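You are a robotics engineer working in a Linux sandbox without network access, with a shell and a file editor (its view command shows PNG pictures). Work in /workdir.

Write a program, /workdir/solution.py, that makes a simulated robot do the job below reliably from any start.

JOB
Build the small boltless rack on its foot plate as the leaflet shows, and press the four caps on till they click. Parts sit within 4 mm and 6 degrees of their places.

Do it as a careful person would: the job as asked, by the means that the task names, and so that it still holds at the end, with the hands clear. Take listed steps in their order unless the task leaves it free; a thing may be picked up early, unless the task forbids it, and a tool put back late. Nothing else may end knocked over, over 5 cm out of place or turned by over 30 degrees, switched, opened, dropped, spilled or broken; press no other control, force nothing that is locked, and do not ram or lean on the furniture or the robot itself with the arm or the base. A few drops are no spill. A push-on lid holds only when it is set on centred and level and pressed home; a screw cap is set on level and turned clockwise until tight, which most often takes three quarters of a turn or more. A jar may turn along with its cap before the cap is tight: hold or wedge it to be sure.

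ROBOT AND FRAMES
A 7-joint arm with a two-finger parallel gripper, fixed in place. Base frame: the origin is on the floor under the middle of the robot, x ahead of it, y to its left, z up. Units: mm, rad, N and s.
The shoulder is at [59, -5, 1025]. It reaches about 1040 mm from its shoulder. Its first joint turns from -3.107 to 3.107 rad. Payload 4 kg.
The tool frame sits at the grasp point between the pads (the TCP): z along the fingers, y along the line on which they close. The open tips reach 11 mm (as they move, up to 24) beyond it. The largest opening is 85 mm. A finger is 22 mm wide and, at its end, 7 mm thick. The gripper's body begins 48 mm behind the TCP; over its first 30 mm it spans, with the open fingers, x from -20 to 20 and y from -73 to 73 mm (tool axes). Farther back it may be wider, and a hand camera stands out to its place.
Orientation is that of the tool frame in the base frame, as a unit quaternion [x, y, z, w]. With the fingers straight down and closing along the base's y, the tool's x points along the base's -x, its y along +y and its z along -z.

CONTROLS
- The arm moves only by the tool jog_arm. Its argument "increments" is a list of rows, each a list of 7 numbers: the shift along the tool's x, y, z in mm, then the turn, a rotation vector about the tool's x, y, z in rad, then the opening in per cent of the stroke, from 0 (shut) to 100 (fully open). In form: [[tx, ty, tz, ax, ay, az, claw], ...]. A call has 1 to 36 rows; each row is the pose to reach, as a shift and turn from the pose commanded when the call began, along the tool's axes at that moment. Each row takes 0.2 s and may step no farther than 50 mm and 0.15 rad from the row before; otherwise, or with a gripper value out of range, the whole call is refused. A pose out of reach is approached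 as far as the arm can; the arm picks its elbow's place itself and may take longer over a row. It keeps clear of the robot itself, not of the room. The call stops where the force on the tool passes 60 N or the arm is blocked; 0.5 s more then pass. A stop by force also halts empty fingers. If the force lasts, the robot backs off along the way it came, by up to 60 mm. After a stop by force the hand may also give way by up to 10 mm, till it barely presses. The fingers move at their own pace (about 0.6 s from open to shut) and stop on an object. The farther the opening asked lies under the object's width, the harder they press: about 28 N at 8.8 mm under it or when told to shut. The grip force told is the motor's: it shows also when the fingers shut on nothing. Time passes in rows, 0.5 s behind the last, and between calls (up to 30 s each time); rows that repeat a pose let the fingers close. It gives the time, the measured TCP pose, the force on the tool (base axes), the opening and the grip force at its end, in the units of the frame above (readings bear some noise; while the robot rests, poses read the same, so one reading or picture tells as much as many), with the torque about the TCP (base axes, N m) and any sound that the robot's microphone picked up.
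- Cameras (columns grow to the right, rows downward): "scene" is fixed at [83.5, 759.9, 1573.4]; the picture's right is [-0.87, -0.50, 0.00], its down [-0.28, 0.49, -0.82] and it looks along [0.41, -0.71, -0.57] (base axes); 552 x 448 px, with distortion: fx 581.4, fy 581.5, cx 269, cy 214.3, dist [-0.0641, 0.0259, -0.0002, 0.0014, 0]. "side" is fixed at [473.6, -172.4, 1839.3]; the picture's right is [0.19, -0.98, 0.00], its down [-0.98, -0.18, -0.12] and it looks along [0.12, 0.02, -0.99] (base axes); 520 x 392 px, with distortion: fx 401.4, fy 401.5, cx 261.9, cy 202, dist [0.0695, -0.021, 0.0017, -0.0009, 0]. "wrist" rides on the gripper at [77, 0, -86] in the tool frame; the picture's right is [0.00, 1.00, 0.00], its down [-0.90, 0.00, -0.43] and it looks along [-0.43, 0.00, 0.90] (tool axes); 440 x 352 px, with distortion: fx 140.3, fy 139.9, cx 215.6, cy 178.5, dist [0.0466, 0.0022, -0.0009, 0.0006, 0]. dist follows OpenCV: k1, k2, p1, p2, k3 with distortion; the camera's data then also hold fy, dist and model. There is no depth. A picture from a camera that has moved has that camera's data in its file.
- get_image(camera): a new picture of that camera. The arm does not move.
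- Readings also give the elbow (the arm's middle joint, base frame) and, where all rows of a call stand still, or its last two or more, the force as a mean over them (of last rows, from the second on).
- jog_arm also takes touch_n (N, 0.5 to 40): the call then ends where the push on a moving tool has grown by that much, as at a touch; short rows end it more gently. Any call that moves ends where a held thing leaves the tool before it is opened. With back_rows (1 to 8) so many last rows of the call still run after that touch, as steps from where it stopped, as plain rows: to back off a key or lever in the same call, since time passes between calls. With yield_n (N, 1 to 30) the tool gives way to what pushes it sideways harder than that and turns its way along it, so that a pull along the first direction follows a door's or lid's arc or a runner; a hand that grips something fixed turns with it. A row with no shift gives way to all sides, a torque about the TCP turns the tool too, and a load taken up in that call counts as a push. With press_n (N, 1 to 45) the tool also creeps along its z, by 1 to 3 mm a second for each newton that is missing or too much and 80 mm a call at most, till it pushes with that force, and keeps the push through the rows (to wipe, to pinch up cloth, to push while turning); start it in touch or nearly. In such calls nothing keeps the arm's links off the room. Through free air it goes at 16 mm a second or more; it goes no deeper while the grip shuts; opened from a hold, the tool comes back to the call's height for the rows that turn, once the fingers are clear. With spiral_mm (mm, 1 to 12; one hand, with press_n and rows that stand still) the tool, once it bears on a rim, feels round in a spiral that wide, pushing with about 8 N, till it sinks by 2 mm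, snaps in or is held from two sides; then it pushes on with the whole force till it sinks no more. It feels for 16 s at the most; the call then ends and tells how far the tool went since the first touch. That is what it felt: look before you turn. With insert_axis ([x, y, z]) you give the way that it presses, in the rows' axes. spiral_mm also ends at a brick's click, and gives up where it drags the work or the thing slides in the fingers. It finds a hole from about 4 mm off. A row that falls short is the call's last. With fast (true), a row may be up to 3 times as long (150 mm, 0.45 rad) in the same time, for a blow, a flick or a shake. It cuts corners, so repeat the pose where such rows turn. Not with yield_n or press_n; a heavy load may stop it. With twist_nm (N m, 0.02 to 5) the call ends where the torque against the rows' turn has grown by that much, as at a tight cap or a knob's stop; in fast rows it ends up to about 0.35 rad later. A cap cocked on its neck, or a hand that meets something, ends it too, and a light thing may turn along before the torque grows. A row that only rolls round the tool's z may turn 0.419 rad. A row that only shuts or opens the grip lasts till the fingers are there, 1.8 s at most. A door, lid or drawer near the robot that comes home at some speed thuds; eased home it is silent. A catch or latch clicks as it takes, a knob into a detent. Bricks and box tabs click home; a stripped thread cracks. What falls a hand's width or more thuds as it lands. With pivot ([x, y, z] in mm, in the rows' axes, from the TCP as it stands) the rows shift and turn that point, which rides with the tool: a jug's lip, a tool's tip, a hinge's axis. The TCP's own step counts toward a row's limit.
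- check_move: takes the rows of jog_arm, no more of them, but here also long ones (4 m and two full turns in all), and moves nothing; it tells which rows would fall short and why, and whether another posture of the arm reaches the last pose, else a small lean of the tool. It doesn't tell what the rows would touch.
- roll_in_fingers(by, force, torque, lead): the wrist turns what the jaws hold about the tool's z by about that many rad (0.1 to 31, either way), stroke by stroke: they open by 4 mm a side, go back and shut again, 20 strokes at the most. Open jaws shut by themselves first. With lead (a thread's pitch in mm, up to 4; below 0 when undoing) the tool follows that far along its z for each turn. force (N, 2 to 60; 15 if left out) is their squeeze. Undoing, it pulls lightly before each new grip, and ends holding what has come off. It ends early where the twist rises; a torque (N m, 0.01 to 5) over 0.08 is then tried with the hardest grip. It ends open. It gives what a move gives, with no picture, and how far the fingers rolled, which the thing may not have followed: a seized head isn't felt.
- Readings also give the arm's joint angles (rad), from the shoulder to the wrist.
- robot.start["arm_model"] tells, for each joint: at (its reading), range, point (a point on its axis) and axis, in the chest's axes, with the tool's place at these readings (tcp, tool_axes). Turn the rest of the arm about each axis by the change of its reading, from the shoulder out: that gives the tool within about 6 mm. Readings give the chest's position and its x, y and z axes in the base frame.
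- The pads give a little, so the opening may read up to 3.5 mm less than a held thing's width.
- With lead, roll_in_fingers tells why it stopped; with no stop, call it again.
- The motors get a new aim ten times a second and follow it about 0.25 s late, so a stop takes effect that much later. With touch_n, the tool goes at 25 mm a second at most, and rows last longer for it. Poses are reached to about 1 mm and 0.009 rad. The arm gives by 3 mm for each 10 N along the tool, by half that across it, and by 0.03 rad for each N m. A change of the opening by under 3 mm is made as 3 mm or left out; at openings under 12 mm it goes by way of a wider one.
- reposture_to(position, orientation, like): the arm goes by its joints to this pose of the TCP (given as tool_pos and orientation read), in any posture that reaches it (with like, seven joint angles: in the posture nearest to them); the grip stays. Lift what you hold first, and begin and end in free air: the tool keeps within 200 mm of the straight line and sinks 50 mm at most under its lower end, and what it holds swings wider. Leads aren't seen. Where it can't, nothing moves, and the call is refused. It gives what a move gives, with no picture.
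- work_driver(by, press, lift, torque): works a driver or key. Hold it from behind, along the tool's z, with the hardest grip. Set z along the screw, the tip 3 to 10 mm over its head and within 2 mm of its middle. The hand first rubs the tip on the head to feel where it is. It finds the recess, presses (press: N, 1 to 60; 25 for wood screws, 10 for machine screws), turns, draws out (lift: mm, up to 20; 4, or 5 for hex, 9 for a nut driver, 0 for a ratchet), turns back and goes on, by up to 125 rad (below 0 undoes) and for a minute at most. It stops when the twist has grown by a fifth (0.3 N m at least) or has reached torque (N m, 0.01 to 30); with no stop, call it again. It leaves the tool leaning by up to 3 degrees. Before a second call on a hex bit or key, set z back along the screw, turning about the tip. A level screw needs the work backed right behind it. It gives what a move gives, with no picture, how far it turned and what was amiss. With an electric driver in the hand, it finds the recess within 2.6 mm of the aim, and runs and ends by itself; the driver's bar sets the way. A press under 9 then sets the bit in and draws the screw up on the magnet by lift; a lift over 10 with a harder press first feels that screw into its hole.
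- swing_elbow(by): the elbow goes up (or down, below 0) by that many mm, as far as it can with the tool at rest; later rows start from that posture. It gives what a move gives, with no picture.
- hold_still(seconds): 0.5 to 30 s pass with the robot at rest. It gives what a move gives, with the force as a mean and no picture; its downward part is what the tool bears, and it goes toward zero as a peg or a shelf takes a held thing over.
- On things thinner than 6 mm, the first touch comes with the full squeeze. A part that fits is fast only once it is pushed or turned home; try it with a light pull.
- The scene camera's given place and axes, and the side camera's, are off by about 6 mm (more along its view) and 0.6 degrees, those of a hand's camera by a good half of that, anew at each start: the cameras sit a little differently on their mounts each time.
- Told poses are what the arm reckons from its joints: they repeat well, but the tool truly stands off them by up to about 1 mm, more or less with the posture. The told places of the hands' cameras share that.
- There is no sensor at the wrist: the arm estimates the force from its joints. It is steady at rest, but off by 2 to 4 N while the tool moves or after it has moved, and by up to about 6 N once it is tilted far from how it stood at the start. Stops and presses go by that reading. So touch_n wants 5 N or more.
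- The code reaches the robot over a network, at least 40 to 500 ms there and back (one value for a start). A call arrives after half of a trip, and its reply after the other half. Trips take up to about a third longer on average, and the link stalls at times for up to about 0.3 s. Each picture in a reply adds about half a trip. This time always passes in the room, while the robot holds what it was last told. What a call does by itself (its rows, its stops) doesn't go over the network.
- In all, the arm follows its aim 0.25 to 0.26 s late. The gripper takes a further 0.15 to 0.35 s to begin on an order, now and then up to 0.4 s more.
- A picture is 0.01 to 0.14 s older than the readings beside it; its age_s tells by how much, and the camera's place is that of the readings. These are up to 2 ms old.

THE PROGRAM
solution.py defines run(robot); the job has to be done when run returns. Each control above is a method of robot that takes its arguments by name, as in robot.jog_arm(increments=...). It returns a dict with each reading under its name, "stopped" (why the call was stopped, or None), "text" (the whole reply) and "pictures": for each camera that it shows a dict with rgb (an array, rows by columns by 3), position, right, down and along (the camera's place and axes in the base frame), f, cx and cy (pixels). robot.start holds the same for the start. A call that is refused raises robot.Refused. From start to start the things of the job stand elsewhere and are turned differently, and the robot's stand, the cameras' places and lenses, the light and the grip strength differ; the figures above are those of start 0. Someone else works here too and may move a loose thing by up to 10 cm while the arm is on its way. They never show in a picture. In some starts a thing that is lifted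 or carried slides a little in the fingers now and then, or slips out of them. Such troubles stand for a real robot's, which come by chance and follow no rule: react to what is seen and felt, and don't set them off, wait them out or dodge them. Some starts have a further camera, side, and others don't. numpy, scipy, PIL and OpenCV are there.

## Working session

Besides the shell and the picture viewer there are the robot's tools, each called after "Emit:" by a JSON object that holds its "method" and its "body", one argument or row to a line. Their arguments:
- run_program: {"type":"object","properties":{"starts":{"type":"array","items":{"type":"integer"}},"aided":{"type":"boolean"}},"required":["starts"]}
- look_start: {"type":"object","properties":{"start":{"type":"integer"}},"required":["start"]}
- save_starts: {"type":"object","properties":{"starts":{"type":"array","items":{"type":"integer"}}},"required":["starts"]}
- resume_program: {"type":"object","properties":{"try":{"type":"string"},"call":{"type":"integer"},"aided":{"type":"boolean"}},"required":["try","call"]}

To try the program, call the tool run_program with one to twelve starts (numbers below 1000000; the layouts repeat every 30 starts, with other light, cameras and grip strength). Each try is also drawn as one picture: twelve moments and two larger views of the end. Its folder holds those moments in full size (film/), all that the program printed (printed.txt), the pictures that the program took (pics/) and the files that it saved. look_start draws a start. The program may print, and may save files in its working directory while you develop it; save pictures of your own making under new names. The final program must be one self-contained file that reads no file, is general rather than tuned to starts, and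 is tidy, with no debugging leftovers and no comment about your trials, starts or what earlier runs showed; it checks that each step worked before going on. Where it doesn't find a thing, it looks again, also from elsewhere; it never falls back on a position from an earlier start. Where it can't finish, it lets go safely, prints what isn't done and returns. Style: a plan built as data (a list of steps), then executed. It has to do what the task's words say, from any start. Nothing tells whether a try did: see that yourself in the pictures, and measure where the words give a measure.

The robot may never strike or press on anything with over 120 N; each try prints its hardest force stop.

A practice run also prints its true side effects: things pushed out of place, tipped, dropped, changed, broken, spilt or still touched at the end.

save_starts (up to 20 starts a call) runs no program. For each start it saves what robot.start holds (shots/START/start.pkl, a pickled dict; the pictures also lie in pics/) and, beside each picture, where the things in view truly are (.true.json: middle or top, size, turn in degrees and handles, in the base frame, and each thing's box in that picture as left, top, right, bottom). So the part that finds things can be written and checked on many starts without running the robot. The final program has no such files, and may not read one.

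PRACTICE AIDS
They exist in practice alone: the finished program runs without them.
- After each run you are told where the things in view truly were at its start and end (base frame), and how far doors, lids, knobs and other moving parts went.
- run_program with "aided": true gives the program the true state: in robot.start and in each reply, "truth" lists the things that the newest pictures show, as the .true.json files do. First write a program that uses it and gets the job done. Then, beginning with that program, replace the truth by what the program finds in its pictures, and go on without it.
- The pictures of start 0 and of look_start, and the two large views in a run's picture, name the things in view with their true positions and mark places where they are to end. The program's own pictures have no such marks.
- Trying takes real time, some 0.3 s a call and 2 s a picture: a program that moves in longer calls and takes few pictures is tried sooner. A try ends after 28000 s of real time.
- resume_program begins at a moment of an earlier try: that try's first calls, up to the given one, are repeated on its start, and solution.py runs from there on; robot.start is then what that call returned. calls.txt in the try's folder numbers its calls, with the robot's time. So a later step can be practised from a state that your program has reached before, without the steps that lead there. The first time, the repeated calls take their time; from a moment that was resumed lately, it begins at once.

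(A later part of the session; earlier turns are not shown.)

```bash
cd /workdir && ./build.sh final && awk 'length>120' solution.py | wc -l; grep -nE "_log|pickle|open\(|truth|np\.load|imread|time\.sleep" solution.py; python -m pyflakes solution.py 2>&1 | head; cat src/a_geometry.py src/b_parts.py
```

```text
built
0
python3.13: No module named pyflakes
"""Builds the small boltless rack: four posts, two beams, the deck and four caps.

Every part is a union of boxes. The parts are found by fitting those boxes to the
pictures of the hand camera, grips and paths are chosen against the same boxes, and
each step of the plan (see Builder.make_plan and run) is checked in new pictures.
Poses are 4 x 4 matrices in the base frame. Units: mm, rad, N.
"""
import contextlib
import functools
import itertools
import math
from collections import Counter, namedtuple

import cv2
import numpy as np
from scipy import ndimage
from scipy.spatial import KDTree
from scipy.spatial.transform import Rotation

# ---------------------------------------------------------------- geometry

X, Y, Z = np.eye(3)


def turn(axis, angle=1.0):
    """Rotation matrix of the rotation vector axis * angle."""
    return cv2.Rodrigues(np.asarray(axis, float) * angle)[0]


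def rotvec(R):
    return Rotation.from_matrix(R).as_rotvec()


def pose(R=np.eye(3), t=(0, 0, 0)):
    T = np.eye(4)
    T[:3, :3], T[:3, 3] = R, t
    return T


def shift(t):
    return pose(t=t)


def inv(T):
    return pose(T[:3, :3].T, -T[:3, :3].T @ T[:3, 3])


def apply(T, points):
    return np.asarray(points, float) @ T[:3, :3].T + T[:3, 3]


def each(Ts, points):
    """The points in each of a stack of frames."""
    return np.einsum('nij,pj->npi', Ts[:, :3, :3], points) + Ts[:, None, :3, 3]


def raised(Ts, height):
    Ts = np.array(Ts)
    Ts[..., 2, 3] += height
    return Ts


def unit(v):
    return v / np.maximum(np.linalg.norm(v, axis=-1, keepdims=True), 1e-9)


def about(point, R):
    """The motion that turns things by R about a point."""
    return pose(R, point - R @ point)


def aligning(a, b):
    """The least rotation that takes direction a to direction b."""
    axis = np.cross(a, b)
    return turn(unit(axis), math.atan2(np.linalg.norm(axis), a @ b))


def gap(A, B):
    """Distance and angle between two poses."""
    return np.linalg.norm(A[:3, 3] - B[:3, 3]), np.linalg.norm(rotvec(A[:3, :3].T @ B[:3, :3]))


def spaced(low, high, step):
    """Values from low to high, both included, at most a step apart."""
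    return np.linspace(low, high, max(2, math.ceil((high - low) / step) + 1))


def centred(low, high, step):
    """The middles of the pieces, each about a step long, that make up a range."""
    count = max(1, round((high - low) / step))
    return low + (np.arange(count) + 0.5) * (high - low) / count


class Boxes:
    """Oriented boxes, for sight lines and distances."""

    def __init__(self, groups):
        """groups: pairs of a pose and an array of (low corner, high corner) in that frame."""
        groups = [(T, np.asarray(b, float)) for T, b in groups] or [(np.eye(4), np.zeros((0, 2, 3)))]
        self.R = np.concatenate([np.tile(T[:3, :3], (len(b), 1, 1)) for T, b in groups])
        self.centre = np.concatenate([apply(T, b.mean(1)) for T, b in groups])
        self.half = np.concatenate([(b[:, 1] - b[:, 0]) / 2 for T, b in groups])

    def hide(self, eye, points):
        """Which points lie behind a box as seen from the eye."""
        if not len(points) or not len(self.R):
            return np.zeros(len(points), bool)
        rays = (points - eye).astype(np.float32)
        origin = np.einsum('bij,bi->bj', self.R, eye - self.centre)
        near, far = 0.0, 1.0
        for k in range(3):
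            rate = 1 / (rays @ self.R[:, :, k].T.astype(np.float32) + 1e-9)
            a = (-self.half[:, k] - origin[:, k]).astype(np.float32) * rate
            b = (self.half[:, k] - origin[:, k]).astype(np.float32) * rate
            near, far = np.maximum(near, np.minimum(a, b)), np.minimum(far, np.maximum(a, b))
        return (near < far).any(1)

    def distance(self, points, limit=60.0):
        """Signed distance of each point to the nearest box, cut off at the limit."""
        flat = points.reshape(-1, 3).astype(np.float32)
        result = np.full(len(flat), limit, np.float32)
        if not len(flat):
            return result.reshape(points.shape[:-1])
        extent = np.einsum('bij,bj->bi', np.abs(self.R), self.half) + limit
        low, high = self.centre - extent, self.centre + extent
        x, y, z = flat.T.copy()
        for b in np.flatnonzero((low < flat.max(0)).all(1) & (high > flat.min(0)).all(1)):
            near = np.flatnonzero((z < high[b, 2]) & (x > low[b, 0]) & (x < high[b, 0])
                                  & (y > low[b, 1]) & (y < high[b, 1]))
            d = np.abs((flat[near] - self.centre[b]) @ self.R[b]) - self.half[b]
            d = np.linalg.norm(np.maximum(d, 0), axis=1) + np.minimum(d.max(1), 0)
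            result[near] = np.minimum(result[near], d)
        return result.reshape(points.shape[:-1])


# ---------------------------------------------------------------- the parts

TABLE = 740.0
# Colours of pixels. A spot is dark even against what is round it; all that the hand does not cover suits ANY.
GREEN, WHITE, GREY, DARK, BLUE, WOOD, SPOT, ANY = range(8)
SOCKET_X, SOCKET_Y, SOCKET_FLOOR, SOCKET_TOP = 120.0, 60.0, 12.0, 42.0
POST_LENGTH, POCKET_TOP, CAP_DEPTH, SHEET_LEVEL = 160.0, 114.0, 12.5, 9.5


def box(x, y, z):
    """A box from three ranges; a single number r stands for -r to r."""
    return np.array([r if np.ndim(r) else (-r, r) for r in (x, y, z)], float).T


def mirrored(b, axis):
    other = b[::-1].copy()
    other[:, axis] *= -1
    return [b, np.sort(other, axis=0)]


def sleeve(x, y, inner, outer, z):
    """The four walls of an upright square tube."""
    walls = mirrored(box((inner, outer), outer, z), 0) + mirrored(box(inner, (inner, outer), z), 1)
    return [wall + (x, y, 0) for wall in walls]


def skin(boxes, step):
    """Points on the faces of boxes, their edges included."""
    points = []
    for low, high in boxes:
        grid = np.stack(np.meshgrid(*[spaced(a, b, step) for a, b in zip(low, high)]), -1).reshape(-1, 3)
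        points.append(grid[(np.isclose(grid, low) | np.isclose(grid, high)).any(1)])
    return np.concatenate(points)


class Shape:
    """A rigid thing made of coloured boxes, with sample points on its edges and faces."""

    def __init__(self, name, coloured, solid, step, marks=np.zeros((0, 13))):
        self.name, self.colour, self.marks = name, coloured[0][0], marks
        self.boxes = np.array([b for colour, boxes in coloured for b in boxes])
        self.solid = np.array(solid)
        self.low, self.high = self.solid[:, 0].min(0), self.solid[:, 1].max(0)
        self.middle = (self.low + self.high) / 2
        self.corners = skin(self.solid, 1e3)
        self.points = skin(self.solid, 8)
        colours = [colour for colour, boxes in coloured for b in boxes]
        body = Boxes([(np.eye(4), self.boxes)])
        edges, faces = [], []
        for b, colour in zip(self.boxes, colours):
            pitch = step * (3 if (b[1] - b[0]).max() > 250 else 1)
            for i, j, k in ((0, 1, 2), (1, 2, 0), (2, 0, 1)):
                ei, ej, ek = np.eye(3)[[i, j, k]]
                for sj, sk in itertools.product((0, 1), repeat=2):
                    edges += [np.r_[s * ei + b[sj, j] * ej + b[sk, k] * ek, ei,
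                                    (2 * sj - 1) * ej, (2 * sk - 1) * ek, colour] for s in centred(*b[:, i], pitch)]
                for sk in (0, 1):
                    faces += [np.r_[s * ei + r * ej + b[sk, k] * ek, (2 * sk - 1) * ek, colour]
                              for s in centred(*b[:, i], 2 * pitch) for r in centred(*b[:, j], 2 * pitch)]
        edges, faces = np.array(edges), np.array(faces)
        p, n1, n2 = edges[:, :3], edges[:, 6:9], edges[:, 9:12]
        convex = np.all([body.distance(p + 0.2 * d) > 0 for d in (n1 + n2, n1 - n2, n2 - n1)], 0)
        self.edges = edges[convex]
        self.faces = faces[body.distance(faces[:, :3] + 0.2 * faces[:, 3:6]) > 0]


def post_marks():
    """Edge samples of the dark slots on two faces of a post, each a knife's edge that shows from the front."""
    rows = []
    for side, x, z in itertools.product((-1, 1), (-3.7, 3.7), 17.4 + 22.5 * np.arange(6)):
        middle, normal = np.array([x, 10.15 * side, z]), side * Y
        for out, along, half, stops in ((X, Z, 1.6, (-2.5, 2.5)), (Z, X, 5.0, (-0.4, 0.4))):
            rows += [np.r_[middle + sign * half * out + s * along, along, normal, 0.01 * sign * out - normal, DARK]
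                     for sign in (-1, 1) for s in stops]
    return np.array(rows)


def make_shapes():
    sockets = [(i * SOCKET_X, j * SOCKET_Y) for i in (-1, 1) for j in (-1, 1)]
    slab, rise = box(145, 85, (0, SOCKET_FLOOR)), (SOCKET_FLOOR, SOCKET_TOP)
    walls = [wall for x, y in sockets for wall in sleeve(x, y, 11.1, 14.5, rise)]
    plate = Shape('foot plate', [(GREY, [slab]), (WHITE, walls)],
                  [slab] + [box(14.5, 14.5, rise) + (x, y, 0) for x, y in sockets], 4)

    shaft, pocket = box(10, 10, (0, POST_LENGTH)), (POCKET_TOP - 14, POCKET_TOP)
    loop = [box((16, 18), 10, pocket)] + mirrored(box((10, 16), (8, 10), pocket), 1)
    post = Shape('post', [(WHITE, [shaft] + [b for wall in loop for b in mirrored(wall, 0)])],
                 [shaft, box(18, 10, pocket)], 3, post_marks())

    bar = [box(101, 6, (0, 24))] + mirrored(box((101, 109), 6, (14.4, 24)), 0) + \
        mirrored(box((105.8, 109), 6, (2, 14.4)), 0)
    beam = Shape('beam', [(BLUE, bar)], [box(109, 6, (0, 24))], 3)

    sheet = [box(108.5, 70.5, (8, 11))] + mirrored(box(95, (66.5, 69.5), (0, 8)), 1)
    ribs = [box(1.5, 50, (11, 36)) + (x, 0, 0) for x in (-85.3, 0, 85.3)]
    deck = Shape('deck', [(WHITE, sheet + ribs)], sheet + ribs, 5)

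    cap = Shape('cap', [(DARK, sleeve(0, 0, 11, 13.5, (0, CAP_DEPTH)) + [box(13.5, 13.5, (CAP_DEPTH, 17))])],
                [box(13.5, 13.5, (0, 17))], 2.5)

    stand = [box(65, 60, (0, 16))]
    stand += [box(17.6, 17.6, (16, 40)) + (i * 40, j * 35, 0) for i in (-1, 1) for j in (-1, 1)]
    holder = Shape('post holder', [(WOOD, stand)], stand, 5)
    leaflet = Shape('leaflet', [(WHITE, [box(210, (0, 1), (0, 300))])], [box(212, (-3, 150), (-4, 302))], 5)
    return plate, post, beam, deck, cap, holder, leaflet


PLATE, POST, BEAM, DECK, CAP, HOLDER, LEAFLET = make_shapes()
LEAFLET_LEAN = 0.524
WANTED = {PLATE: 1, LEAFLET: 1, HOLDER: 1, DECK: 1, BEAM: 2, POST: 4, CAP: 4}


class Part:
    """A thing of the job and what is known of where it is."""

    def __init__(self, shape, T):
        self.shape, self.T = shape, T

    @property
    def centre(self):
        return apply(self.T, self.shape.middle)


# ---------------------------------------------------------------- the hand


def tip_reach(opening):
    """How far the finger tips stand beyond the tool point."""
    return math.sqrt(57.5 ** 2 - (opening / 2 - 5.7) ** 2) - 33


def finger_boxes(opening):
    w, tip = opening / 2, tip_reach(opening)
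    finger = [box(11, (w, w + 7.5), (tip - 38, tip)),
              box(8, (w + 5, w + 15), (tip - 45, tip - 19)),
              box(14, (w + 5, w + 32), (tip - 66, tip - 38))]
    return [b for piece in finger for b in mirrored(piece, 1)]


def body_boxes(opening):
    return [box(20, max(62, opening / 2 + 31), (-100, -46)), box(42, 44, (-170, -66)),
            box((-60, -36), 21, (-128, -78))]


CAMERA_BOXES = [box((62, 104), 15, (-135, -80)), box((40, 96), 48, (-170, -135))]
```

```bash
cd /workdir && cat src/c_view.py src/f_arm.py
```

```text
# ---------------------------------------------------------------- pictures

# How much a rise, and a fall, of brightness, greenness and blueness speak for the outline of a part of each colour.
RISES = np.array([(0, 4, 0), (1, 0, 0), (0, 0, 0), (0, 0, 1.2), (0, 0, 1.2), (0, 0, 0)])
FALLS = np.array([(0, 0, 0), (0.6, 4, 0), (1, 4, 0), (1.5, 0, 0), (0.7, 0, 0), (0, 0, 1.2)])
BLUR_BIAS = 0.15  # pixels by which blur draws an outline inward
CELL = 4.0
FLOOR_PLAN = np.stack(np.meshgrid(np.arange(40, 1160, CELL), np.arange(-880, 880, CELL), indexing='ij'), -1)

Agreement = namedtuple('Agreement', 'outline colour judged bare weakest')


def ramp(value, zero, one):
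    """Goes evenly from 0 to 1 between two values, and stays there beyond them."""
    return np.clip((value - zero) / (one - zero), 0, 1)


def sample(image, uv):
    """Bilinear samples of an image at an array of pixel positions."""
    flat = uv.reshape(-1, 2).astype(np.float32)
    count = len(flat)
    grid = np.concatenate([flat, np.zeros((-count % 512 or 512, 2), np.float32)]).reshape(-1, 512, 2)
    values = cv2.remap(image, grid, None, cv2.INTER_LINEAR, borderMode=cv2.BORDER_REPLICATE)
    return values.reshape(grid.size // 2, -1)[:count].reshape(uv.shape[:-1] + image.shape[2:])


class Camera:
    """The hand camera's mounting error, the tint in which it sees the table, and the table's mask on the floor plan."""

    def __init__(self, pictures):
        self.error, self.table = np.eye(4), np.ones(FLOOR_PLAN.shape[:2], bool)
        logs = np.concatenate([np.log(cv2.blur(p['rgb'], (5, 5))[::3, ::3].reshape(-1, 3) + 4.0) for p in pictures])
        tints = logs - logs.mean(1, keepdims=True)
        tints = tints[(logs.mean(1) > 4.2) & (np.abs(tints[:, 2] - tints[:, 0]) < 0.35)]
        self.tint = np.median(tints[tints[:, 1] > np.percentile(tints[:, 1], 96) - 0.025], 0)


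class View:
    """One picture of the hand camera, with maps of how well each pixel suits each colour."""

    def __init__(self, camera, picture, tool, opening):
        self.camera, self.tool, self.opening = camera, tool, opening
        self.hand = Boxes([(tool, np.array(finger_boxes(opening) + body_boxes(opening)) + [[-0.7], [0.7]])])
        u, _, v = np.linalg.svd(np.array([picture['right'], picture['down'], picture['along']], float).T)
        self.told = pose(u @ v, picture['position'])
        self.focal = np.array([picture['f'], picture.get('fy', picture['f'])])
        self.middle = np.array([picture['cx'], picture['cy']])
        self.lens = np.array(picture.get('dist', np.zeros(5)), float)
        rgb = picture['rgb'].astype(np.float32)
        self.size = np.array(rgb.shape[1::-1])
        mix = np.array([[1 / 3, -0.5, -1], [1 / 3, 1, 0], [1 / 3, -0.5, 1]], np.float32)
        balanced = (rgb + 4) / np.exp(camera.tint).astype(np.float32)
        light, green, blue = np.moveaxis(np.log(cv2.GaussianBlur(balanced, (0, 0), 0.7)) @ mix, 2, 0)
        table = (np.abs(green) < 0.04) & (np.abs(blue) < 0.08) & (light > 4)
        level = np.median(light[table]) if table.sum() > 300 else 5.0
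        light = light - level
        self.features = balanced @ mix / np.float32(np.exp(level))
        plain = ramp(np.abs(blue), 0.32, 0.2)
        neutral = plain * ramp(green, -0.05, -0.09)
        dark = plain * np.maximum(ramp(light, -0.65, -0.9), neutral * ramp(light, -0.3, -0.6))
        around = cv2.medianBlur((255 * ramp(light, -3, 1)).astype(np.uint8), 31) * (4 / 255) - 3
        suits = [
            plain * ramp(green, -0.09, -0.05) * ramp(light, -0.95, -0.65),
            neutral * ramp(light, -0.55, -0.2) * ramp(blue, -0.17, -0.11),
            neutral * ramp(light, -1.2, -0.9) * ramp(light, 0.2, 0.0),
            dark,
            ramp(blue, 0.2, 0.36),
            ramp(blue, -0.3, -0.45),
            dark * ramp(light - around, -0.15, -0.35),
            self.unhidden()]
        self.suits = np.stack([np.rint(255 * suit).astype(np.uint8) for suit in suits], 2)

    def colours(self, uv):
        """How well the picture suits each colour at an array of pixel positions, from 0 to 1."""
        return sample(self.suits, uv) / np.float32(255)

    def unhidden(self):
        """Mask of the pixels that the hand does not cover."""
        pixels = np.stack(np.meshgrid(*[np.arange(1.5, n, 4) for n in self.size]), -1)
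        flat = cv2.undistortPoints((pixels.reshape(-1, 1, 2) - self.middle) / self.focal, np.eye(3), self.lens)[:, 0]
        covered = self.hand.hide(self.eye, apply(self.T, 400 * np.c_[flat, np.ones(len(flat))]))
        covered = cv2.dilate(covered.reshape(pixels.shape[:2]).astype(np.uint8), np.ones((3, 3)))
        return 1 - cv2.resize(covered, tuple(self.size), interpolation=cv2.INTER_NEAREST)

    @property
    def T(self):
        return self.told @ self.camera.error

    @property
    def eye(self):
        return self.T[:3, 3]

    def project(self, points):
        """Pixel positions of points, and which of them fall into the picture."""
        local = apply(inv(self.T), points)
        depth = np.maximum(local[..., 2], 1e-3)
        x, y = local[..., 0] / depth, local[..., 1] / depth
        r2 = x * x + y * y
        ahead = (depth > 10) & (r2 < ((self.size / self.focal) ** 2).sum() / 3)
        r2 = np.minimum(r2, 9)
        k1, k2, p1, p2, k3 = self.lens
        radial = 1 + r2 * (k1 + r2 * (k2 + r2 * k3))
        uv = np.stack([x * radial + 2 * p1 * x * y + p2 * (r2 + 2 * x * x),
                       y * radial + 2 * p2 * x * y + p1 * (r2 + 2 * y * y)], -1) * self.focal + self.middle
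        return uv, ahead & (uv > 3).all(-1) & (uv < self.size - 4).all(-1)

    def sees(self, points, blockers):
        """Which points are in the picture and hidden neither by the hand nor by the blockers."""
        seen = self.project(points)[1]
        for boxes in (self.hand, blockers):
            seen[seen] = ~boxes.hide(self.eye, points[seen])
        return seen

    def against_table(self, points, screens):
        """Which points have the table as their backdrop, and not the floor or one of the screens."""
        rays = points - self.eye
        ends = self.eye + rays * (TABLE - self.eye[2]) / np.minimum(rays[:, 2:], -1)
        cells = ((ends[:, :2] - FLOOR_PLAN[0, 0]) / CELL).round().astype(int)
        cells = np.clip(cells, 0, np.array(self.camera.table.shape) - 1)
        return self.camera.table[tuple(cells.T)] & ~screens.hide(self.eye, ends)


def visible_edges(view, shape, T, blockers):
    """The edge samples of a shape that show in a view.

    Returns the points and directions in the shape's frame, a direction along the brighter
    or only visible face, the colours, and which samples lie on the outline.
    """
    eye = apply(inv(T), view.eye)
    rays = eye - shape.marks[:, :3]
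    squares = (rays ** 2).sum(1)
    e = np.r_[shape.edges, shape.marks[(squares < 280 ** 2) & ((rays * shape.marks[:, 6:9]).sum(1) > squares / 1000)]]
    sight = unit(eye - e[:, :3])
    n1, n2 = e[:, 6:9], e[:, 9:12]
    f1, f2 = (sight * n1).sum(1), (sight * n2).sum(1)
    outline = f1 * f2 < 0
    brighter = (n1 - n2) @ T[2, :3]
    crease = (np.minimum(f1, f2) > 0.25) & (np.abs(brighter) > 0.6)
    keep = outline | crease
    keep[keep] = view.sees(apply(T, (e[:, :3] + 0.25 * (n1 + n2))[keep]), blockers)
    first = np.where(outline, f1 > 0, brighter > 0)[:, None]
    inward = np.where(outline[:, None], -(n1 + n2), np.where(first, -n2, -n1))
    return e[keep, :3], e[keep, 3:6], inward[keep], e[keep, 12].astype(int), outline[keep]


def pad_edges(opening):
    """Edge samples of the finger pads in the tool frame, in the form of visible_edges."""
    w, tip = opening / 2, tip_reach(opening)
    rows = []
    for s in (-1, 1):
        rows += [((11, s * (w + y), tip - 37.7), Y, Z, False) for y in (2, 3, 4, 5, 6)]
        rows += [((11, s * (w + 1.3), tip - z), Z, s * Y, False) for z in range(8, 35, 3)]
        rows += [((-11, s * (w + 0.3), tip - z), Z, X, True) for z in range(6, 30, 3)]
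        rows += [((x, s * (w + 0.3), tip), X, -Z, True) for x in range(-6, 7, 3)]
    points, along, inward, outline = (np.array(column) for column in zip(*rows))
    return points, along, inward, np.full(len(rows), DARK), outline


def match_edges(view, T, edges, reach):
    """Looks across each edge sample for its edge in the picture, some `reach` pixels each way.

    Returns the points, their outward pixel normals, the offsets found and their weights.
    """
    points, along, inward, colours, outline = edges
    P = apply(T, points)
    uv = view.project(P)[0]
    tangent = view.project(apply(T, points + along))[0] - uv
    density = np.minimum(1, 1.5 * np.linalg.norm(tangent, axis=1))
    tangent = unit(tangent)
    normal = tangent[:, ::-1] * (1, -1)
    normal *= -np.sign(((view.project(apply(T, points + inward))[0] - uv) * normal).sum(1))[:, None]
    half = math.ceil(4 * reach) + 5
    offsets = np.arange(-half, half + 1) / 2
    line = uv[:, None] + offsets[:, None] * normal[:, None]
    profile = sum(sample(view.features, line + s * tangent[:, None]) for s in (-0.8, 0.8)) / 2
    change = profile[:, :-2] - profile[:, 2:]
    rises, falls = np.where(outline[:, None], RISES[colours], (1, 0, 0)), outline[:, None] * FALLS[colours]
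    strength = np.linalg.norm(np.maximum(change * rises[:, None], -change * falls[:, None]), axis=2)
    suits = view.colours(line)
    suits[..., WHITE] = np.maximum(suits[..., WHITE], 0.8 * suits[..., GREY])  # white in the shade
    suits = suits[np.arange(len(uv)), :, colours]
    inside = np.maximum(suits[:, :-8], suits[:, 2:-6])
    before, middle, after = strength[:, 2:-4], strength[:, 3:-3], strength[:, 4:-2]
    score = (middle >= before) * (middle > after) * ramp(middle, 0.03, 0.15) * (0.1 + 0.9 * inside)
    beyond = np.minimum(suits[:, 7:-1], suits[:, 8:])
    score *= 1 - 0.5 * beyond * outline[:, None]
    best = (score * (1 + middle) * np.exp(-0.5 * (offsets[4:-4] / reach) ** 2)).argmax(1)
    a, b, c, weight = (v[np.arange(len(uv)), best] for v in (before, middle, after, score))
    found = offsets[4:-4][best] + 0.25 * np.clip((a - c) / np.minimum(a - 2 * b + c, -1e-6), -1, 1)
    return P, normal, found + BLUR_BIAS * outline, weight, density


def stiffness(T, move, twist, pivot=(0, 0, 0)):
    """Information matrix of a pose that is known to `move` mm and `twist` rad about a pivot, in the axes of T."""
    R = T[:3, :3].T
    lever = np.cross(np.eye(3), np.asarray(pivot, float)).T
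    rows = np.block([[R, R @ lever], [np.zeros((3, 3)), R]]) / np.r_[move * np.ones(3), twist * np.ones(3)][:, None]
    return rows.T @ rows


RESTING = stiffness(np.eye(4), (30, 30, 0.15), (0.002, 0.002, 1))
UPRIGHT = stiffness(np.eye(4), (30, 30, 10), (0.01, 0.01, 1))
FREE = stiffness(np.eye(4), 20, 0.3)


def edge_terms(view, T, centre, edges, reach):
    """Offsets of edge samples, their weights, and their slopes for moves of the thing and of the camera."""
    P, normal, found, weight, density = match_edges(view, T, edges, reach)
    local = apply(inv(view.T), P)
    slope = normal * view.focal / local[:, 2:]
    slope = np.c_[slope, -(slope * local[:, :2]).sum(1) / local[:, 2]]
    pull = slope @ view.T[:3, :3].T
    return found, weight * density, np.c_[pull, np.cross(P - centre, pull)], -np.c_[slope, np.cross(local, slope)]


def fit(priors, views, scenery, reaches=(3, 2, 1.5, 1, 0.7), calibrate=False):
    """Moves parts, and if asked the camera on its mount, till their edges meet those in the views.

    priors maps each part to the information matrix that ties it to its present pose;
    scenery lists the other things that may hide them.
    """
    if not views:
        return
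    parts, camera = list(priors), views[0].camera
    ties = [priors[p] for p in parts] + [stiffness(np.eye(4), 3, 0.006)]
    moved, mount = np.zeros((len(ties), 6)), 6 * len(parts) + np.arange(6)
    moved[-1] = calibrate * np.r_[camera.error[:3, 3], rotvec(camera.error[:3, :3])]
    for stage, reach in enumerate(reaches):
        if stage % 2 == 0:
            blockers = Boxes([(p.T, p.shape.boxes) for p in dict.fromkeys(parts + list(scenery))])
            shown = [(i, view, visible_edges(view, part.shape, part.T, blockers))
                     for i, part in enumerate(parts) for view in views]
        terms = []
        for i, view, edges in shown:
            if len(edges[0]) >= 6:
                found, weight, by_part, by_camera = edge_terms(view, parts[i].T, parts[i].centre, edges, reach)
                terms.append((found, weight, np.c_[by_part, calibrate * by_camera], np.r_[6 * i + np.arange(6), mount]))
        for view in views if calibrate else ():
            found, weight, _, by_camera = edge_terms(view, view.tool, 0, pad_edges(view.opening), reach + 1)
            terms.append((found, 8 * weight, by_camera, mount))
        step = np.zeros(moved.size)
        for _ in range(4):
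            H, g = np.zeros((moved.size,) * 2), np.zeros(moved.size)
            for k, tie in enumerate(ties):
                H[6 * k:6 * k + 6, 6 * k:6 * k + 6] = tie
                g[6 * k:6 * k + 6] = -tie @ moved[k]
            for found, weight, J, columns in terms:
                w = weight / (1 + ((found - J @ step[columns]) / (0.6 * reach)) ** 2) ** 2 / reach ** 2
                H[np.ix_(columns, columns)] += J.T @ (J * w[:, None])
                g[columns] += J.T @ (found * w)
            step = np.linalg.solve(H, g)
        step = step.reshape(-1, 6)
        moved += step
        for part, d in zip(parts, step):
            part.T = shift(d[:3]) @ about(part.centre, turn(d[3:])) @ part.T
        camera.error = camera.error @ pose(turn(step[-1, 3:]), step[-1, :3])


def agreement(part, views, scenery):
    """How well a part's pose explains the views.

    Returns the share of its outline found in place, the share of its faces that show in their colour,
    how many outline samples could be judged, the share of its faces that show bare table, and the share
    found of the edges along its worst axis, which tells of a part that has slid along its other edges.
    """
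    blockers = Boxes([(p.T, p.shape.boxes) for p in dict.fromkeys([part] + list(scenery))])
    screens = Boxes([(p.T, p.shape.boxes) for p in scenery if p.shape is LEAFLET and p is not part])
    faces = part.shape.faces
    P, N = apply(part.T, faces[:, :3] + 0.3 * faces[:, 3:6]), faces[:, 3:6] @ part.T[:3, :3].T
    (met, judged), coloured, bare, area = np.zeros((2, 3)), 0.0, 0.0, 0.0
    for view in views:
        edges = visible_edges(view, part.shape, part.T, blockers)
        if len(edges[0]) >= 6:
            points, _, found, weight, density = match_edges(view, part.T, edges, 1.0)
            counted = density * edges[4]
            if part.shape is POST:  # it hardly shows against the floor or the leaflet
                counted *= 0.2 + 0.8 * view.against_table(points, screens)
            met += (counted * ramp(weight, 0.05, 0.4) * ramp(np.abs(found), 1.4, 0.6)) @ edges[1]
            judged += counted @ edges[1]
        facing = (unit(view.eye - P) * N).sum(1)
        seen = facing > 0.1
        seen[seen] = view.sees(P[seen], blockers)
        size = (facing * np.minimum(1, 1.5 * view.focal[0] / np.linalg.norm(view.eye - P, axis=1)) ** 2)[seen]
        suits = view.colours(view.project(P[seen])[0])
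        coloured += size @ suits[np.arange(len(size)), faces[seen, 6].astype(int)]
        bare += size @ suits[:, GREEN]
        area += size.sum()
    return Agreement(met.sum() / max(judged.sum(), 1e-6), coloured / max(area, 1e-6), judged.sum(),
                     bare / max(area, 1), ((met + 4) / (judged + 4)).min())


# ---------------------------------------------------------------- the arm


class Trouble(Exception):
    """Something did not go as expected; the scene needs a new look."""


class Arm:
    """The robot's controls, in terms of tool poses in the base frame."""

    def __init__(self, robot):
        self.robot, self.claw, self.clicked = robot, 100.0, False
        self.note(robot.start)
        joints = np.array(robot.start['arm_model']['point']) + robot.start['chest position']
        self.shoulder = np.r_[joints[0, :2], joints[1, 2]]

    def note(self, reply):
        self.tool = pose(Rotation.from_quat(reply['orientation']).as_matrix(), reply['tool_pos'])
        self.opening, self.joints = reply['width'], np.array(reply['joint angles'])
        self.clicked |= any(line.startswith('heard') and ('snap' in line or 'click' in line)
                            for line in reply['text'].splitlines())

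    def jog(self, Ts, **options):
        """One call through the poses. Returns the reply, whose 'stopped' tells of a touch."""
        steps = inv(self.tool) @ np.array(Ts)
        rows = np.c_[steps[:, :3, 3], rotvec(steps[:, :3, :3]), np.full(len(steps), self.claw)]
        try:
            reply = self.robot.jog_arm(increments=rows.tolist(), **options)
        except self.robot.Refused as refusal:
            raise Trouble(f'a move was refused: {refusal}') from None
        self.note(reply)
        if 'left the tool' in (reply['stopped'] or ''):
            raise Trouble('the part fell out of the fingers')
        if 'out of reach' in reply['text']:
            raise Trouble('a pose was out of reach')
        if reply['stopped'] and not options:
            raise Trouble(f'the arm was stopped: {reply["stopped"]}')
        return reply

    def follow(self, Ts):
        """Goes through poses in free air, in as many calls as it takes, each of which ends at rest."""
        while len(Ts):
            turned = np.linalg.norm(rotvec((inv(self.tool) @ Ts)[:, :3, :3]), axis=1)
            count = min(33, max(1, np.argmax(np.r_[turned, 9] > 2.6)))
            self.jog(np.r_[Ts[:count], [Ts[:count][-1]] * 3])
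            Ts = Ts[count:]

    def line(self, T, step):
        """Poses on the straight way from the tool to T."""
        distance, angle = gap(self.tool, T)
        count = max(1, math.ceil(max(distance / step, angle / min(0.1, step / 100))))
        twist = rotvec(self.tool[:3, :3].T @ T[:3, :3])
        return np.array([pose(self.tool[:3, :3] @ turn(twist, s), (1 - s) * self.tool[:3, 3] + s * T[:3, 3])
                         for s in np.arange(1, count + 1) / count])

    def move(self, T, step=20):
        self.follow(self.line(T, step))

    def reach(self, T):
        """Moves to a near pose unless the tool is as near to it as the arm can get it."""
        for _ in range(2):
            distance, angle = gap(self.tool, T)
            if distance > 1.2 or angle > 0.01:
                self.move(T, 10)

    def feel(self, T, force=7, step=2.5):
        """Moves straight to a pose unless something is touched first; tells whether it was."""
        while True:
            path = self.line(T, step)
            if self.jog(path[:36], touch_n=force)['stopped']:
                return True
            if len(path) <= 36:
                return False

    def bear_down(self, force):
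        """Presses straight down with a force for two seconds."""
        self.jog([self.tool] * 10, press_n=force, insert_axis=(-self.tool[2, :3]).tolist())

    def grip(self, opening):
        """Sets the fingers; zero squeezes."""
        self.claw = min(100.0, opening / 0.85)
        self.jog([self.tool] * 3)

    def reposture(self, T, joints):
        """Goes to a pose by the joints, into the posture nearest to the given one."""
        try:
            self.note(self.robot.reposture_to(position=T[:3, 3].tolist(), like=joints.tolist(),
                                              orientation=Rotation.from_matrix(T[:3, :3]).as_quat().tolist()))
        except self.robot.Refused:
            return False
        return True

    def picture(self):
        return self.robot.get_image(camera='wrist')['pictures']['wrist'], self.tool, self.opening
```

```bash
cd /workdir && cat src/d_find.py
```

```text
# ---------------------------------------------------------------- finding things

LAYERS = TABLE + np.arange(4, 200, CELL)
BATCH = 10000  # so many points are traced at a time, to spare memory


def at_height(xy, z):
    return np.concatenate([xy, np.full(xy.shape[:-1] + (1,), z)], -1)


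def evidence(points, colour, views, blockers=Boxes([])):
    """For each point, the share of the views of it that show a colour; and their number."""
    flat = points.reshape(-1, 3)
    total = np.zeros((len(flat), 2), np.float32)
    for view, first in itertools.product(views, range(0, len(flat), BATCH)):
        batch = flat[first:first + BATCH]
        uv, seen = view.project(batch)
        seen[seen] = ~blockers.hide(view.eye, batch[seen])
        suits = view.colours(uv[seen])
        total[first + np.flatnonzero(seen)] += suits[:, [colour, ANY]] * suits[:, [ANY]]
    showing, count = total.T.reshape((2,) + points.shape[:-1])
    return showing / np.maximum(count, 1), count


def table_top(views):
    """Mask of the table on the floor plan."""
    green = ndimage.binary_opening(evidence(at_height(FLOOR_PLAN, TABLE), GREEN, views)[0] > 0.6, iterations=3)
    labels = ndimage.label(green)[0]
    sizes = np.bincount(labels.ravel())
    mask = np.zeros(green.shape, np.uint8)
    cells = np.argwhere(green & (sizes[labels] > 0.1 * sizes[1:].max(initial=0)))
    if len(cells):
        cv2.fillConvexPoly(mask, cv2.convexHull(cells[:, ::-1].astype(np.int32)), 1)
    return mask > 0


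def quality(part, views, scenery):
    """One figure for how well the views bear a part's pose out; about 0.8 where it is right."""
    seen = agreement(part, views, scenery)
    return seen.outline * ramp(seen.colour, 0.2, 0.6) * ramp(seen.judged, 5, 25)


def best_fit(shape, guesses, prior, views, scenery):
    """Fits each guessed pose, and returns the part that fits best with its quality."""
    fitted = []
    for T in guesses:
        part = Part(shape, T)
        near = sorted((v for v in views if v.colours(v.project(part.centre[None])[0])[0, ANY] > 0.5
                       and v.project(part.centre)[1]), key=lambda v: np.linalg.norm(v.eye - part.centre))[:8]
        fit({part: prior}, near, scenery, (3, 2, 1.5, 1))
        fitted.append((quality(part, near, scenery), len(fitted), part, near))
    finalists = []
    for _, _, part, near in sorted(fitted, reverse=True)[:3]:
        fit({part: prior}, near, scenery, (1.5, 1, 0.7))
        finalists.append((quality(part, views, scenery), len(finalists), part))
    score, _, part = max(finalists)
    return part, score


def plausible(part, others):
    """Whether a part would rest on something, and be neither inside another one nor a print on the leaflet."""
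    solids = Boxes([(p.T, p.shape.solid) for p in others])
    leaflets = Boxes([(p.T, p.shape.solid) for p in others if p.shape is LEAFLET])
    points = apply(part.T, part.shape.points)
    lowest = points[:, 2].min()
    rests = lowest > TABLE - 8 and (lowest < TABLE + 22 or solids.distance(points).min() < 4)
    foreign = Boxes([(p.T, p.shape.solid) for p in others if {p.shape, part.shape} != {CAP, POST}])
    buried = np.mean(foreign.distance(part.centre + 0.6 * (points - part.centre)) < 0)
    return rests and buried < 0.35 and leaflets.distance(part.centre) > (20 if part.shape is POST else 9)


def rectangles(patch, half, count=3):
    """The best places (x, y, yaw) for a rectangle in a map of a colour."""
    span = np.arange(-(n := math.ceil((np.hypot(*half) + 20) / CELL)), n + 1) * CELL
    dx, dy = np.meshgrid(span, span, indexing='ij')
    best, yaws = np.full(patch.shape, -1.0), np.zeros(patch.shape)
    for yaw in np.arange(0, np.pi, np.pi / 60):
        c, s = math.cos(yaw), math.sin(yaw)
        beyond = np.maximum(np.abs(c * dx + s * dy) - half[0], np.abs(c * dy - s * dx) - half[1])
        inside, rim, ring = beyond < 0, (beyond < 0) & (beyond > -16), (beyond >= 0) & (beyond < 16)
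        kernel = 0.5 * inside / inside.sum() + 0.5 * rim / rim.sum() - 0.8 * ring / ring.sum()
        score = cv2.filter2D(patch, -1, kernel.astype(np.float32), borderType=cv2.BORDER_CONSTANT)
        yaws[score > best] = yaw
        best = np.maximum(best, score)
    peaks = np.argwhere((best == ndimage.maximum_filter(best, 15)) & (best > 0.2))
    peaks = sorted(map(tuple, peaks), key=lambda cell: -best[cell])[:count]
    return [(*FLOOR_PLAN[cell], yaws[cell]) for cell in peaks]


def find_flat(shape, views, known):
    """Looks for the plate, the deck, the holder or the leaflet."""
    solids, table = Boxes([(p.T, p.shape.solid) for p in known]), views[0].camera.table
    half = (210, 20) if shape is LEAFLET else shape.high[:2]
    for lift in (0, 25, 130, 165) if shape is DECK else (0,):
        points = at_height(FLOOR_PLAN[table], TABLE + lift + (2 if shape is LEAFLET else 12))
        patch = np.zeros(table.shape, np.float32)
        patch[table] = evidence(points, shape.colour, views, solids)[0]
        guesses = []
        for x, y, yaw in rectangles(patch, half):
            if shape is LEAFLET:
                yaw += np.pi * (y * math.cos(yaw) < x * math.sin(yaw))
                foot = pose(turn(Z, yaw), (x, y, TABLE)) @ pose(turn(X, -LEAFLET_LEAN), (0, -20, 5))
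                guesses += [foot @ shift((slide, 0, 0)) for slide in (-15, 0, 15)]
            else:
                turns = (0, np.pi / 2) if shape is HOLDER else (0,)
                guesses += [pose(turn(Z, yaw + more), (x, y, TABLE + lift)) for more in turns]
        if guesses:
            part, score = best_fit(shape, guesses, FREE if lift else RESTING, views, known)
            if shape is DECK:
                tilted, better = best_fit(shape, lookalikes(part), FREE, views, known)
                part, score = (tilted, better) if better > score + 0.08 else (part, score)
            if score > 0.3 and (shape is LEAFLET or plausible(part, known)):
                return part
    return None


def carve(views, region):
    """Indices of the cells over a region of the floor plan through which the table is not seen."""
    columns = np.argwhere(region)
    cells = []
    for k, z in enumerate(LAYERS):
        left, green = np.arange(len(columns)), np.zeros(len(columns))
        points = at_height(FLOOR_PLAN[region], z)
        for view in views:
            uv, seen = view.project(points[left])
            green[left[seen]] += view.colours(uv[seen])[:, [GREEN, ANY]].prod(1)
            left = left[green[left] < 1.5]
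        cells.append(np.c_[columns[left], np.full(len(left), k)].astype(np.int16))
    return np.concatenate(cells)


def slender_cells(colour, cells, region, views, known):
    """Centres and weights of the cells that belong to something small of a colour, not yet known."""
    points = np.c_[FLOOR_PLAN[cells[:, 0], cells[:, 1]], LAYERS[cells[:, 2]]]
    maybe = evidence(points, colour, views)[0] > 0.25
    for part in known:
        margin = 12 if part.shape is LEAFLET else 3
        maybe[maybe] = Boxes([(part.T, part.shape.solid)]).distance(points[maybe], 15) > margin
    cells, points = tuple(cells[maybe].T), points[maybe]
    share, count = evidence(points, colour, views, Boxes([(p.T, p.shape.solid) for p in known]))
    volume = np.zeros(FLOOR_PLAN.shape[:2] + LAYERS.shape, np.float32)
    volume[cells] = ramp(share, 0.4, 0.9) * (count > 1.5)
    weight = ndimage.uniform_filter(volume, 3)[cells]
    volume[~region] = 1
    weight -= 1.5 * ndimage.uniform_filter(volume, 15, mode='constant')[cells]
    return points[weight > 0.25], weight[weight > 0.25]


def strongest_rod(points, weight, length, rng):
    """Middle, axis and members of the rod of that length which holds most of the weighted points."""
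    seeds = points[rng.choice(len(points), (2, 6000), p=weight / weight.sum())]
    spans = np.linalg.norm(seeds[1] - seeds[0], axis=1)
    pairs = seeds[:, (spans > 0.25 * length) & (spans < length)][:, :500]
    middles = np.r_[pairs.mean(0), at_height(seeds[0, :100, :2], TABLE + length / 2)]
    axes = np.r_[unit(pairs[1] - pairs[0]), np.tile(Z, (100, 1))]

    def members(middle, axis, radius):
        along = (points - middle) @ axis
        return (np.abs(along) < length / 2 + 6) & (((points - middle) ** 2).sum(1) - along ** 2 < radius ** 2)

    middle, axis = max(zip(middles, axes), key=lambda rod: weight[members(*rod, 10)].sum())
    for _ in range(4):
        inside = members(middle, axis, 15)
        if inside.sum() < 5:
            break
        mean = np.average(points[inside], 0, weight[inside])
        axis = np.linalg.eigh(np.cov(points[inside].T, aweights=weight[inside]))[1][:, 2]
        middle = mean + axis * np.percentile((points[inside] - mean) @ axis, (2, 98)).mean()
    return middle, axis, members(middle, axis, 18)


def rod_guesses(shape, middle, axis):
    """Poses of a post or beam round a rod, and the prior to fit them with."""
    if shape is POST and abs(axis[2]) > 0.96:
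        return [pose(turn(Z, yaw), (*middle[:2], TABLE + base))
                for yaw in np.arange(6) * np.pi / 6 for base in (0, 15)], UPRIGHT
    guesses = []
    for direction in (axis, -axis) if shape is POST else (axis,):
        side = unit(np.cross(Z, direction) + 1e-6)
        up = np.cross(direction, side)
        for roll in (0, 0.8, np.pi / 2, 2.4) if shape is POST else np.arange(4) * np.pi / 2:
            frame = np.c_[side, up, direction] if shape is POST else np.c_[direction, side, up]
            T = pose(turn(direction, roll) @ frame, middle) @ shift(-shape.middle)
            sunk = TABLE - apply(T, shape.corners)[:, 2].min()
            guesses += [shift(Z * rise) @ T for rise in ((sunk, 0) if -12 < sunk < -4 else (max(sunk, 0),))]
    return guesses, FREE


def cap_guesses(middle):
    """Poses of a cap round a point, upright or on its side, and the prior to fit them with."""
    lies = [np.eye(3), turn(X, np.pi / 2)]
    guesses = []
    for lie, yaws in zip(lies, (3, 6)):
        for yaw in np.arange(yaws) * np.pi / 6:
            T = pose(turn(Z, yaw) @ lie, middle) @ shift(-CAP.middle)
            guesses.append(shift(Z * max(TABLE - apply(T, CAP.corners)[:, 2].min(), -3)) @ T)
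    return guesses, stiffness(np.eye(4), 10, (0.1, 0.1, 1))


def overturned(shape, T):
    """The pose upside down that looks most like T."""
    return T @ about(SHEET_LEVEL * Z if shape is DECK else shape.middle, turn(X, np.pi))


def lookalikes(part):
    """The part's pose, and others that it may have been mistaken for from afar."""
    if part.shape is POST:  # its slots repeat along it
        return [T @ shift(11.25 * k * Z) for T in (part.T, overturned(POST, part.T)) for k in range(-2, 3)]
    if part.shape is BEAM:
        return [part.T] + rod_guesses(BEAM, part.centre, part.T[:3, 0])[0]
    return [part.T] + (cap_guesses(part.centre)[0] if part.shape is CAP else [overturned(DECK, part.T)])


def blackness(cap, views, scenery):
    """How strongly the views show a cap's open end as black as only its hollow is."""
    mouth, out = apply(cap.T, skin([box(8, 8, (0, 0))], 4)), -cap.T[:3, 2]
    blockers, total = Boxes([(p.T, p.shape.boxes) for p in scenery]), 0.0
    for view in views:
        ray = view.eye - mouth.mean(0)
        pixels = 27 * view.focal[0] * (ray @ out) / (ray @ ray)
        if pixels > 4 and view.sees(mouth, blockers).all():
            light = np.percentile(sample(view.features, view.project(mouth)[0])[:, 0], 15)
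            total += min(pixels, 10) * np.clip(math.log((0.12 + 0.12 * max(out[2], 0)) / light), -0.7, 0.7)
    return total


def orient(part, views, scenery):
    """Turns the pose of a cap or beam over if the views show its hollow or its hooks on the other side."""
    def support(T):
        if part.shape is CAP:
            return blackness(Part(CAP, T), views, scenery) + T[2, 2]
        seen = agreement(Part(BEAM, T), views, scenery)
        return (seen.outline - 0.5) * seen.judged + 3 * T[2, 2]

    if part.shape in (CAP, BEAM):
        part.T = max(part.T, overturned(part.shape, part.T), key=support)


def stands_on_table(part):
    return part.T[2, 2] > 0.9999 and abs(part.T[2, 3] - TABLE) < 2


def settle(part, views, scenery):
    """Sets a part level, and down on the table if that is near, unless the views speak against it."""
    R = part.T[:3, :3]
    k = np.abs(R[2]).argmax()
    level = about(part.centre, aligning(R[:, k] * np.sign(R[2, k]), Z)) @ part.T
    hover = apply(level, part.shape.corners)[:, 2].min() - TABLE
    if abs(R[2, k]) < 0.97 or hover < -4.5 and part.shape is POST and k != 2:
        return
    T, prior = (shift(-hover * Z) @ level, RESTING) if hover < 7 else (level, UPRIGHT)
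    trial, score = best_fit(part.shape, [T], prior, views, scenery)
    if score > quality(part, views, scenery) - 0.04:
        part.T = trial.T


def find_small(shape, count, points, weight, views, known, least):
    """Looks among weighted points for so many posts, beams or caps, however they lie, and keeps the clearest."""
    rng, scores = np.random.default_rng(len(points)), {}
    for _ in range(count + (14 if shape is CAP else 10)):
        if sum(score > 0.7 for score in scores.values()) == count or len(points) < 10:
            break
        if shape is CAP:
            near = np.linalg.norm(points - points[weight.argmax()], axis=1) < 18
            middle = np.average(points[near], 0, weight[near])
            used, (guesses, prior) = np.linalg.norm(points - middle, axis=1) < 24, cap_guesses(middle)
        else:
            middle, axis, used = strongest_rod(points, weight, (shape.high - shape.low).max(), rng)
            guesses, prior = rod_guesses(shape, middle, axis)
        scenery = known + list(scores)
        part, score = best_fit(shape, guesses, prior, views, scenery)
        if score > least and plausible(part, scenery):
            settle(part, views, scenery)
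            orient(part, views, scenery)
            scores[part] = score
            used |= Boxes([(part.T, shape.solid)]).distance(points) < 8
        points, weight = points[~used], weight[~used]
    return sorted(scores, key=scores.get, reverse=True)[:count]


def missing(parts):
    return Counter(WANTED) - Counter(p.shape for p in parts)


def find_missing(parts, views, region, least, vacancies):
    """Adds to the list of parts whatever of the job is not in it and shows in a region of the floor plan.

    The poses that vacancies gives for a shape are tried first.
    """
    cells = None
    for shape in missing(parts):
        for T in vacancies(shape):
            part, score = best_fit(shape, [T], UPRIGHT, views, parts)
            if missing(parts)[shape] and score > least and gap(part.T, T)[0] < 4:
                parts.append(part)
        if shape in (POST, BEAM, CAP):
            cells = carve(views, region) if cells is None else cells
            for colour in (DARK, SPOT) if shape is CAP else (shape.colour,):
                if count := missing(parts)[shape]:
                    points, weight = slender_cells(colour, cells, region, views, parts)
                    parts += find_small(shape, count, points, weight, views, parts, least)
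        elif missing(parts)[shape] and (part := find_flat(shape, views, parts)):
            parts.append(part)
```

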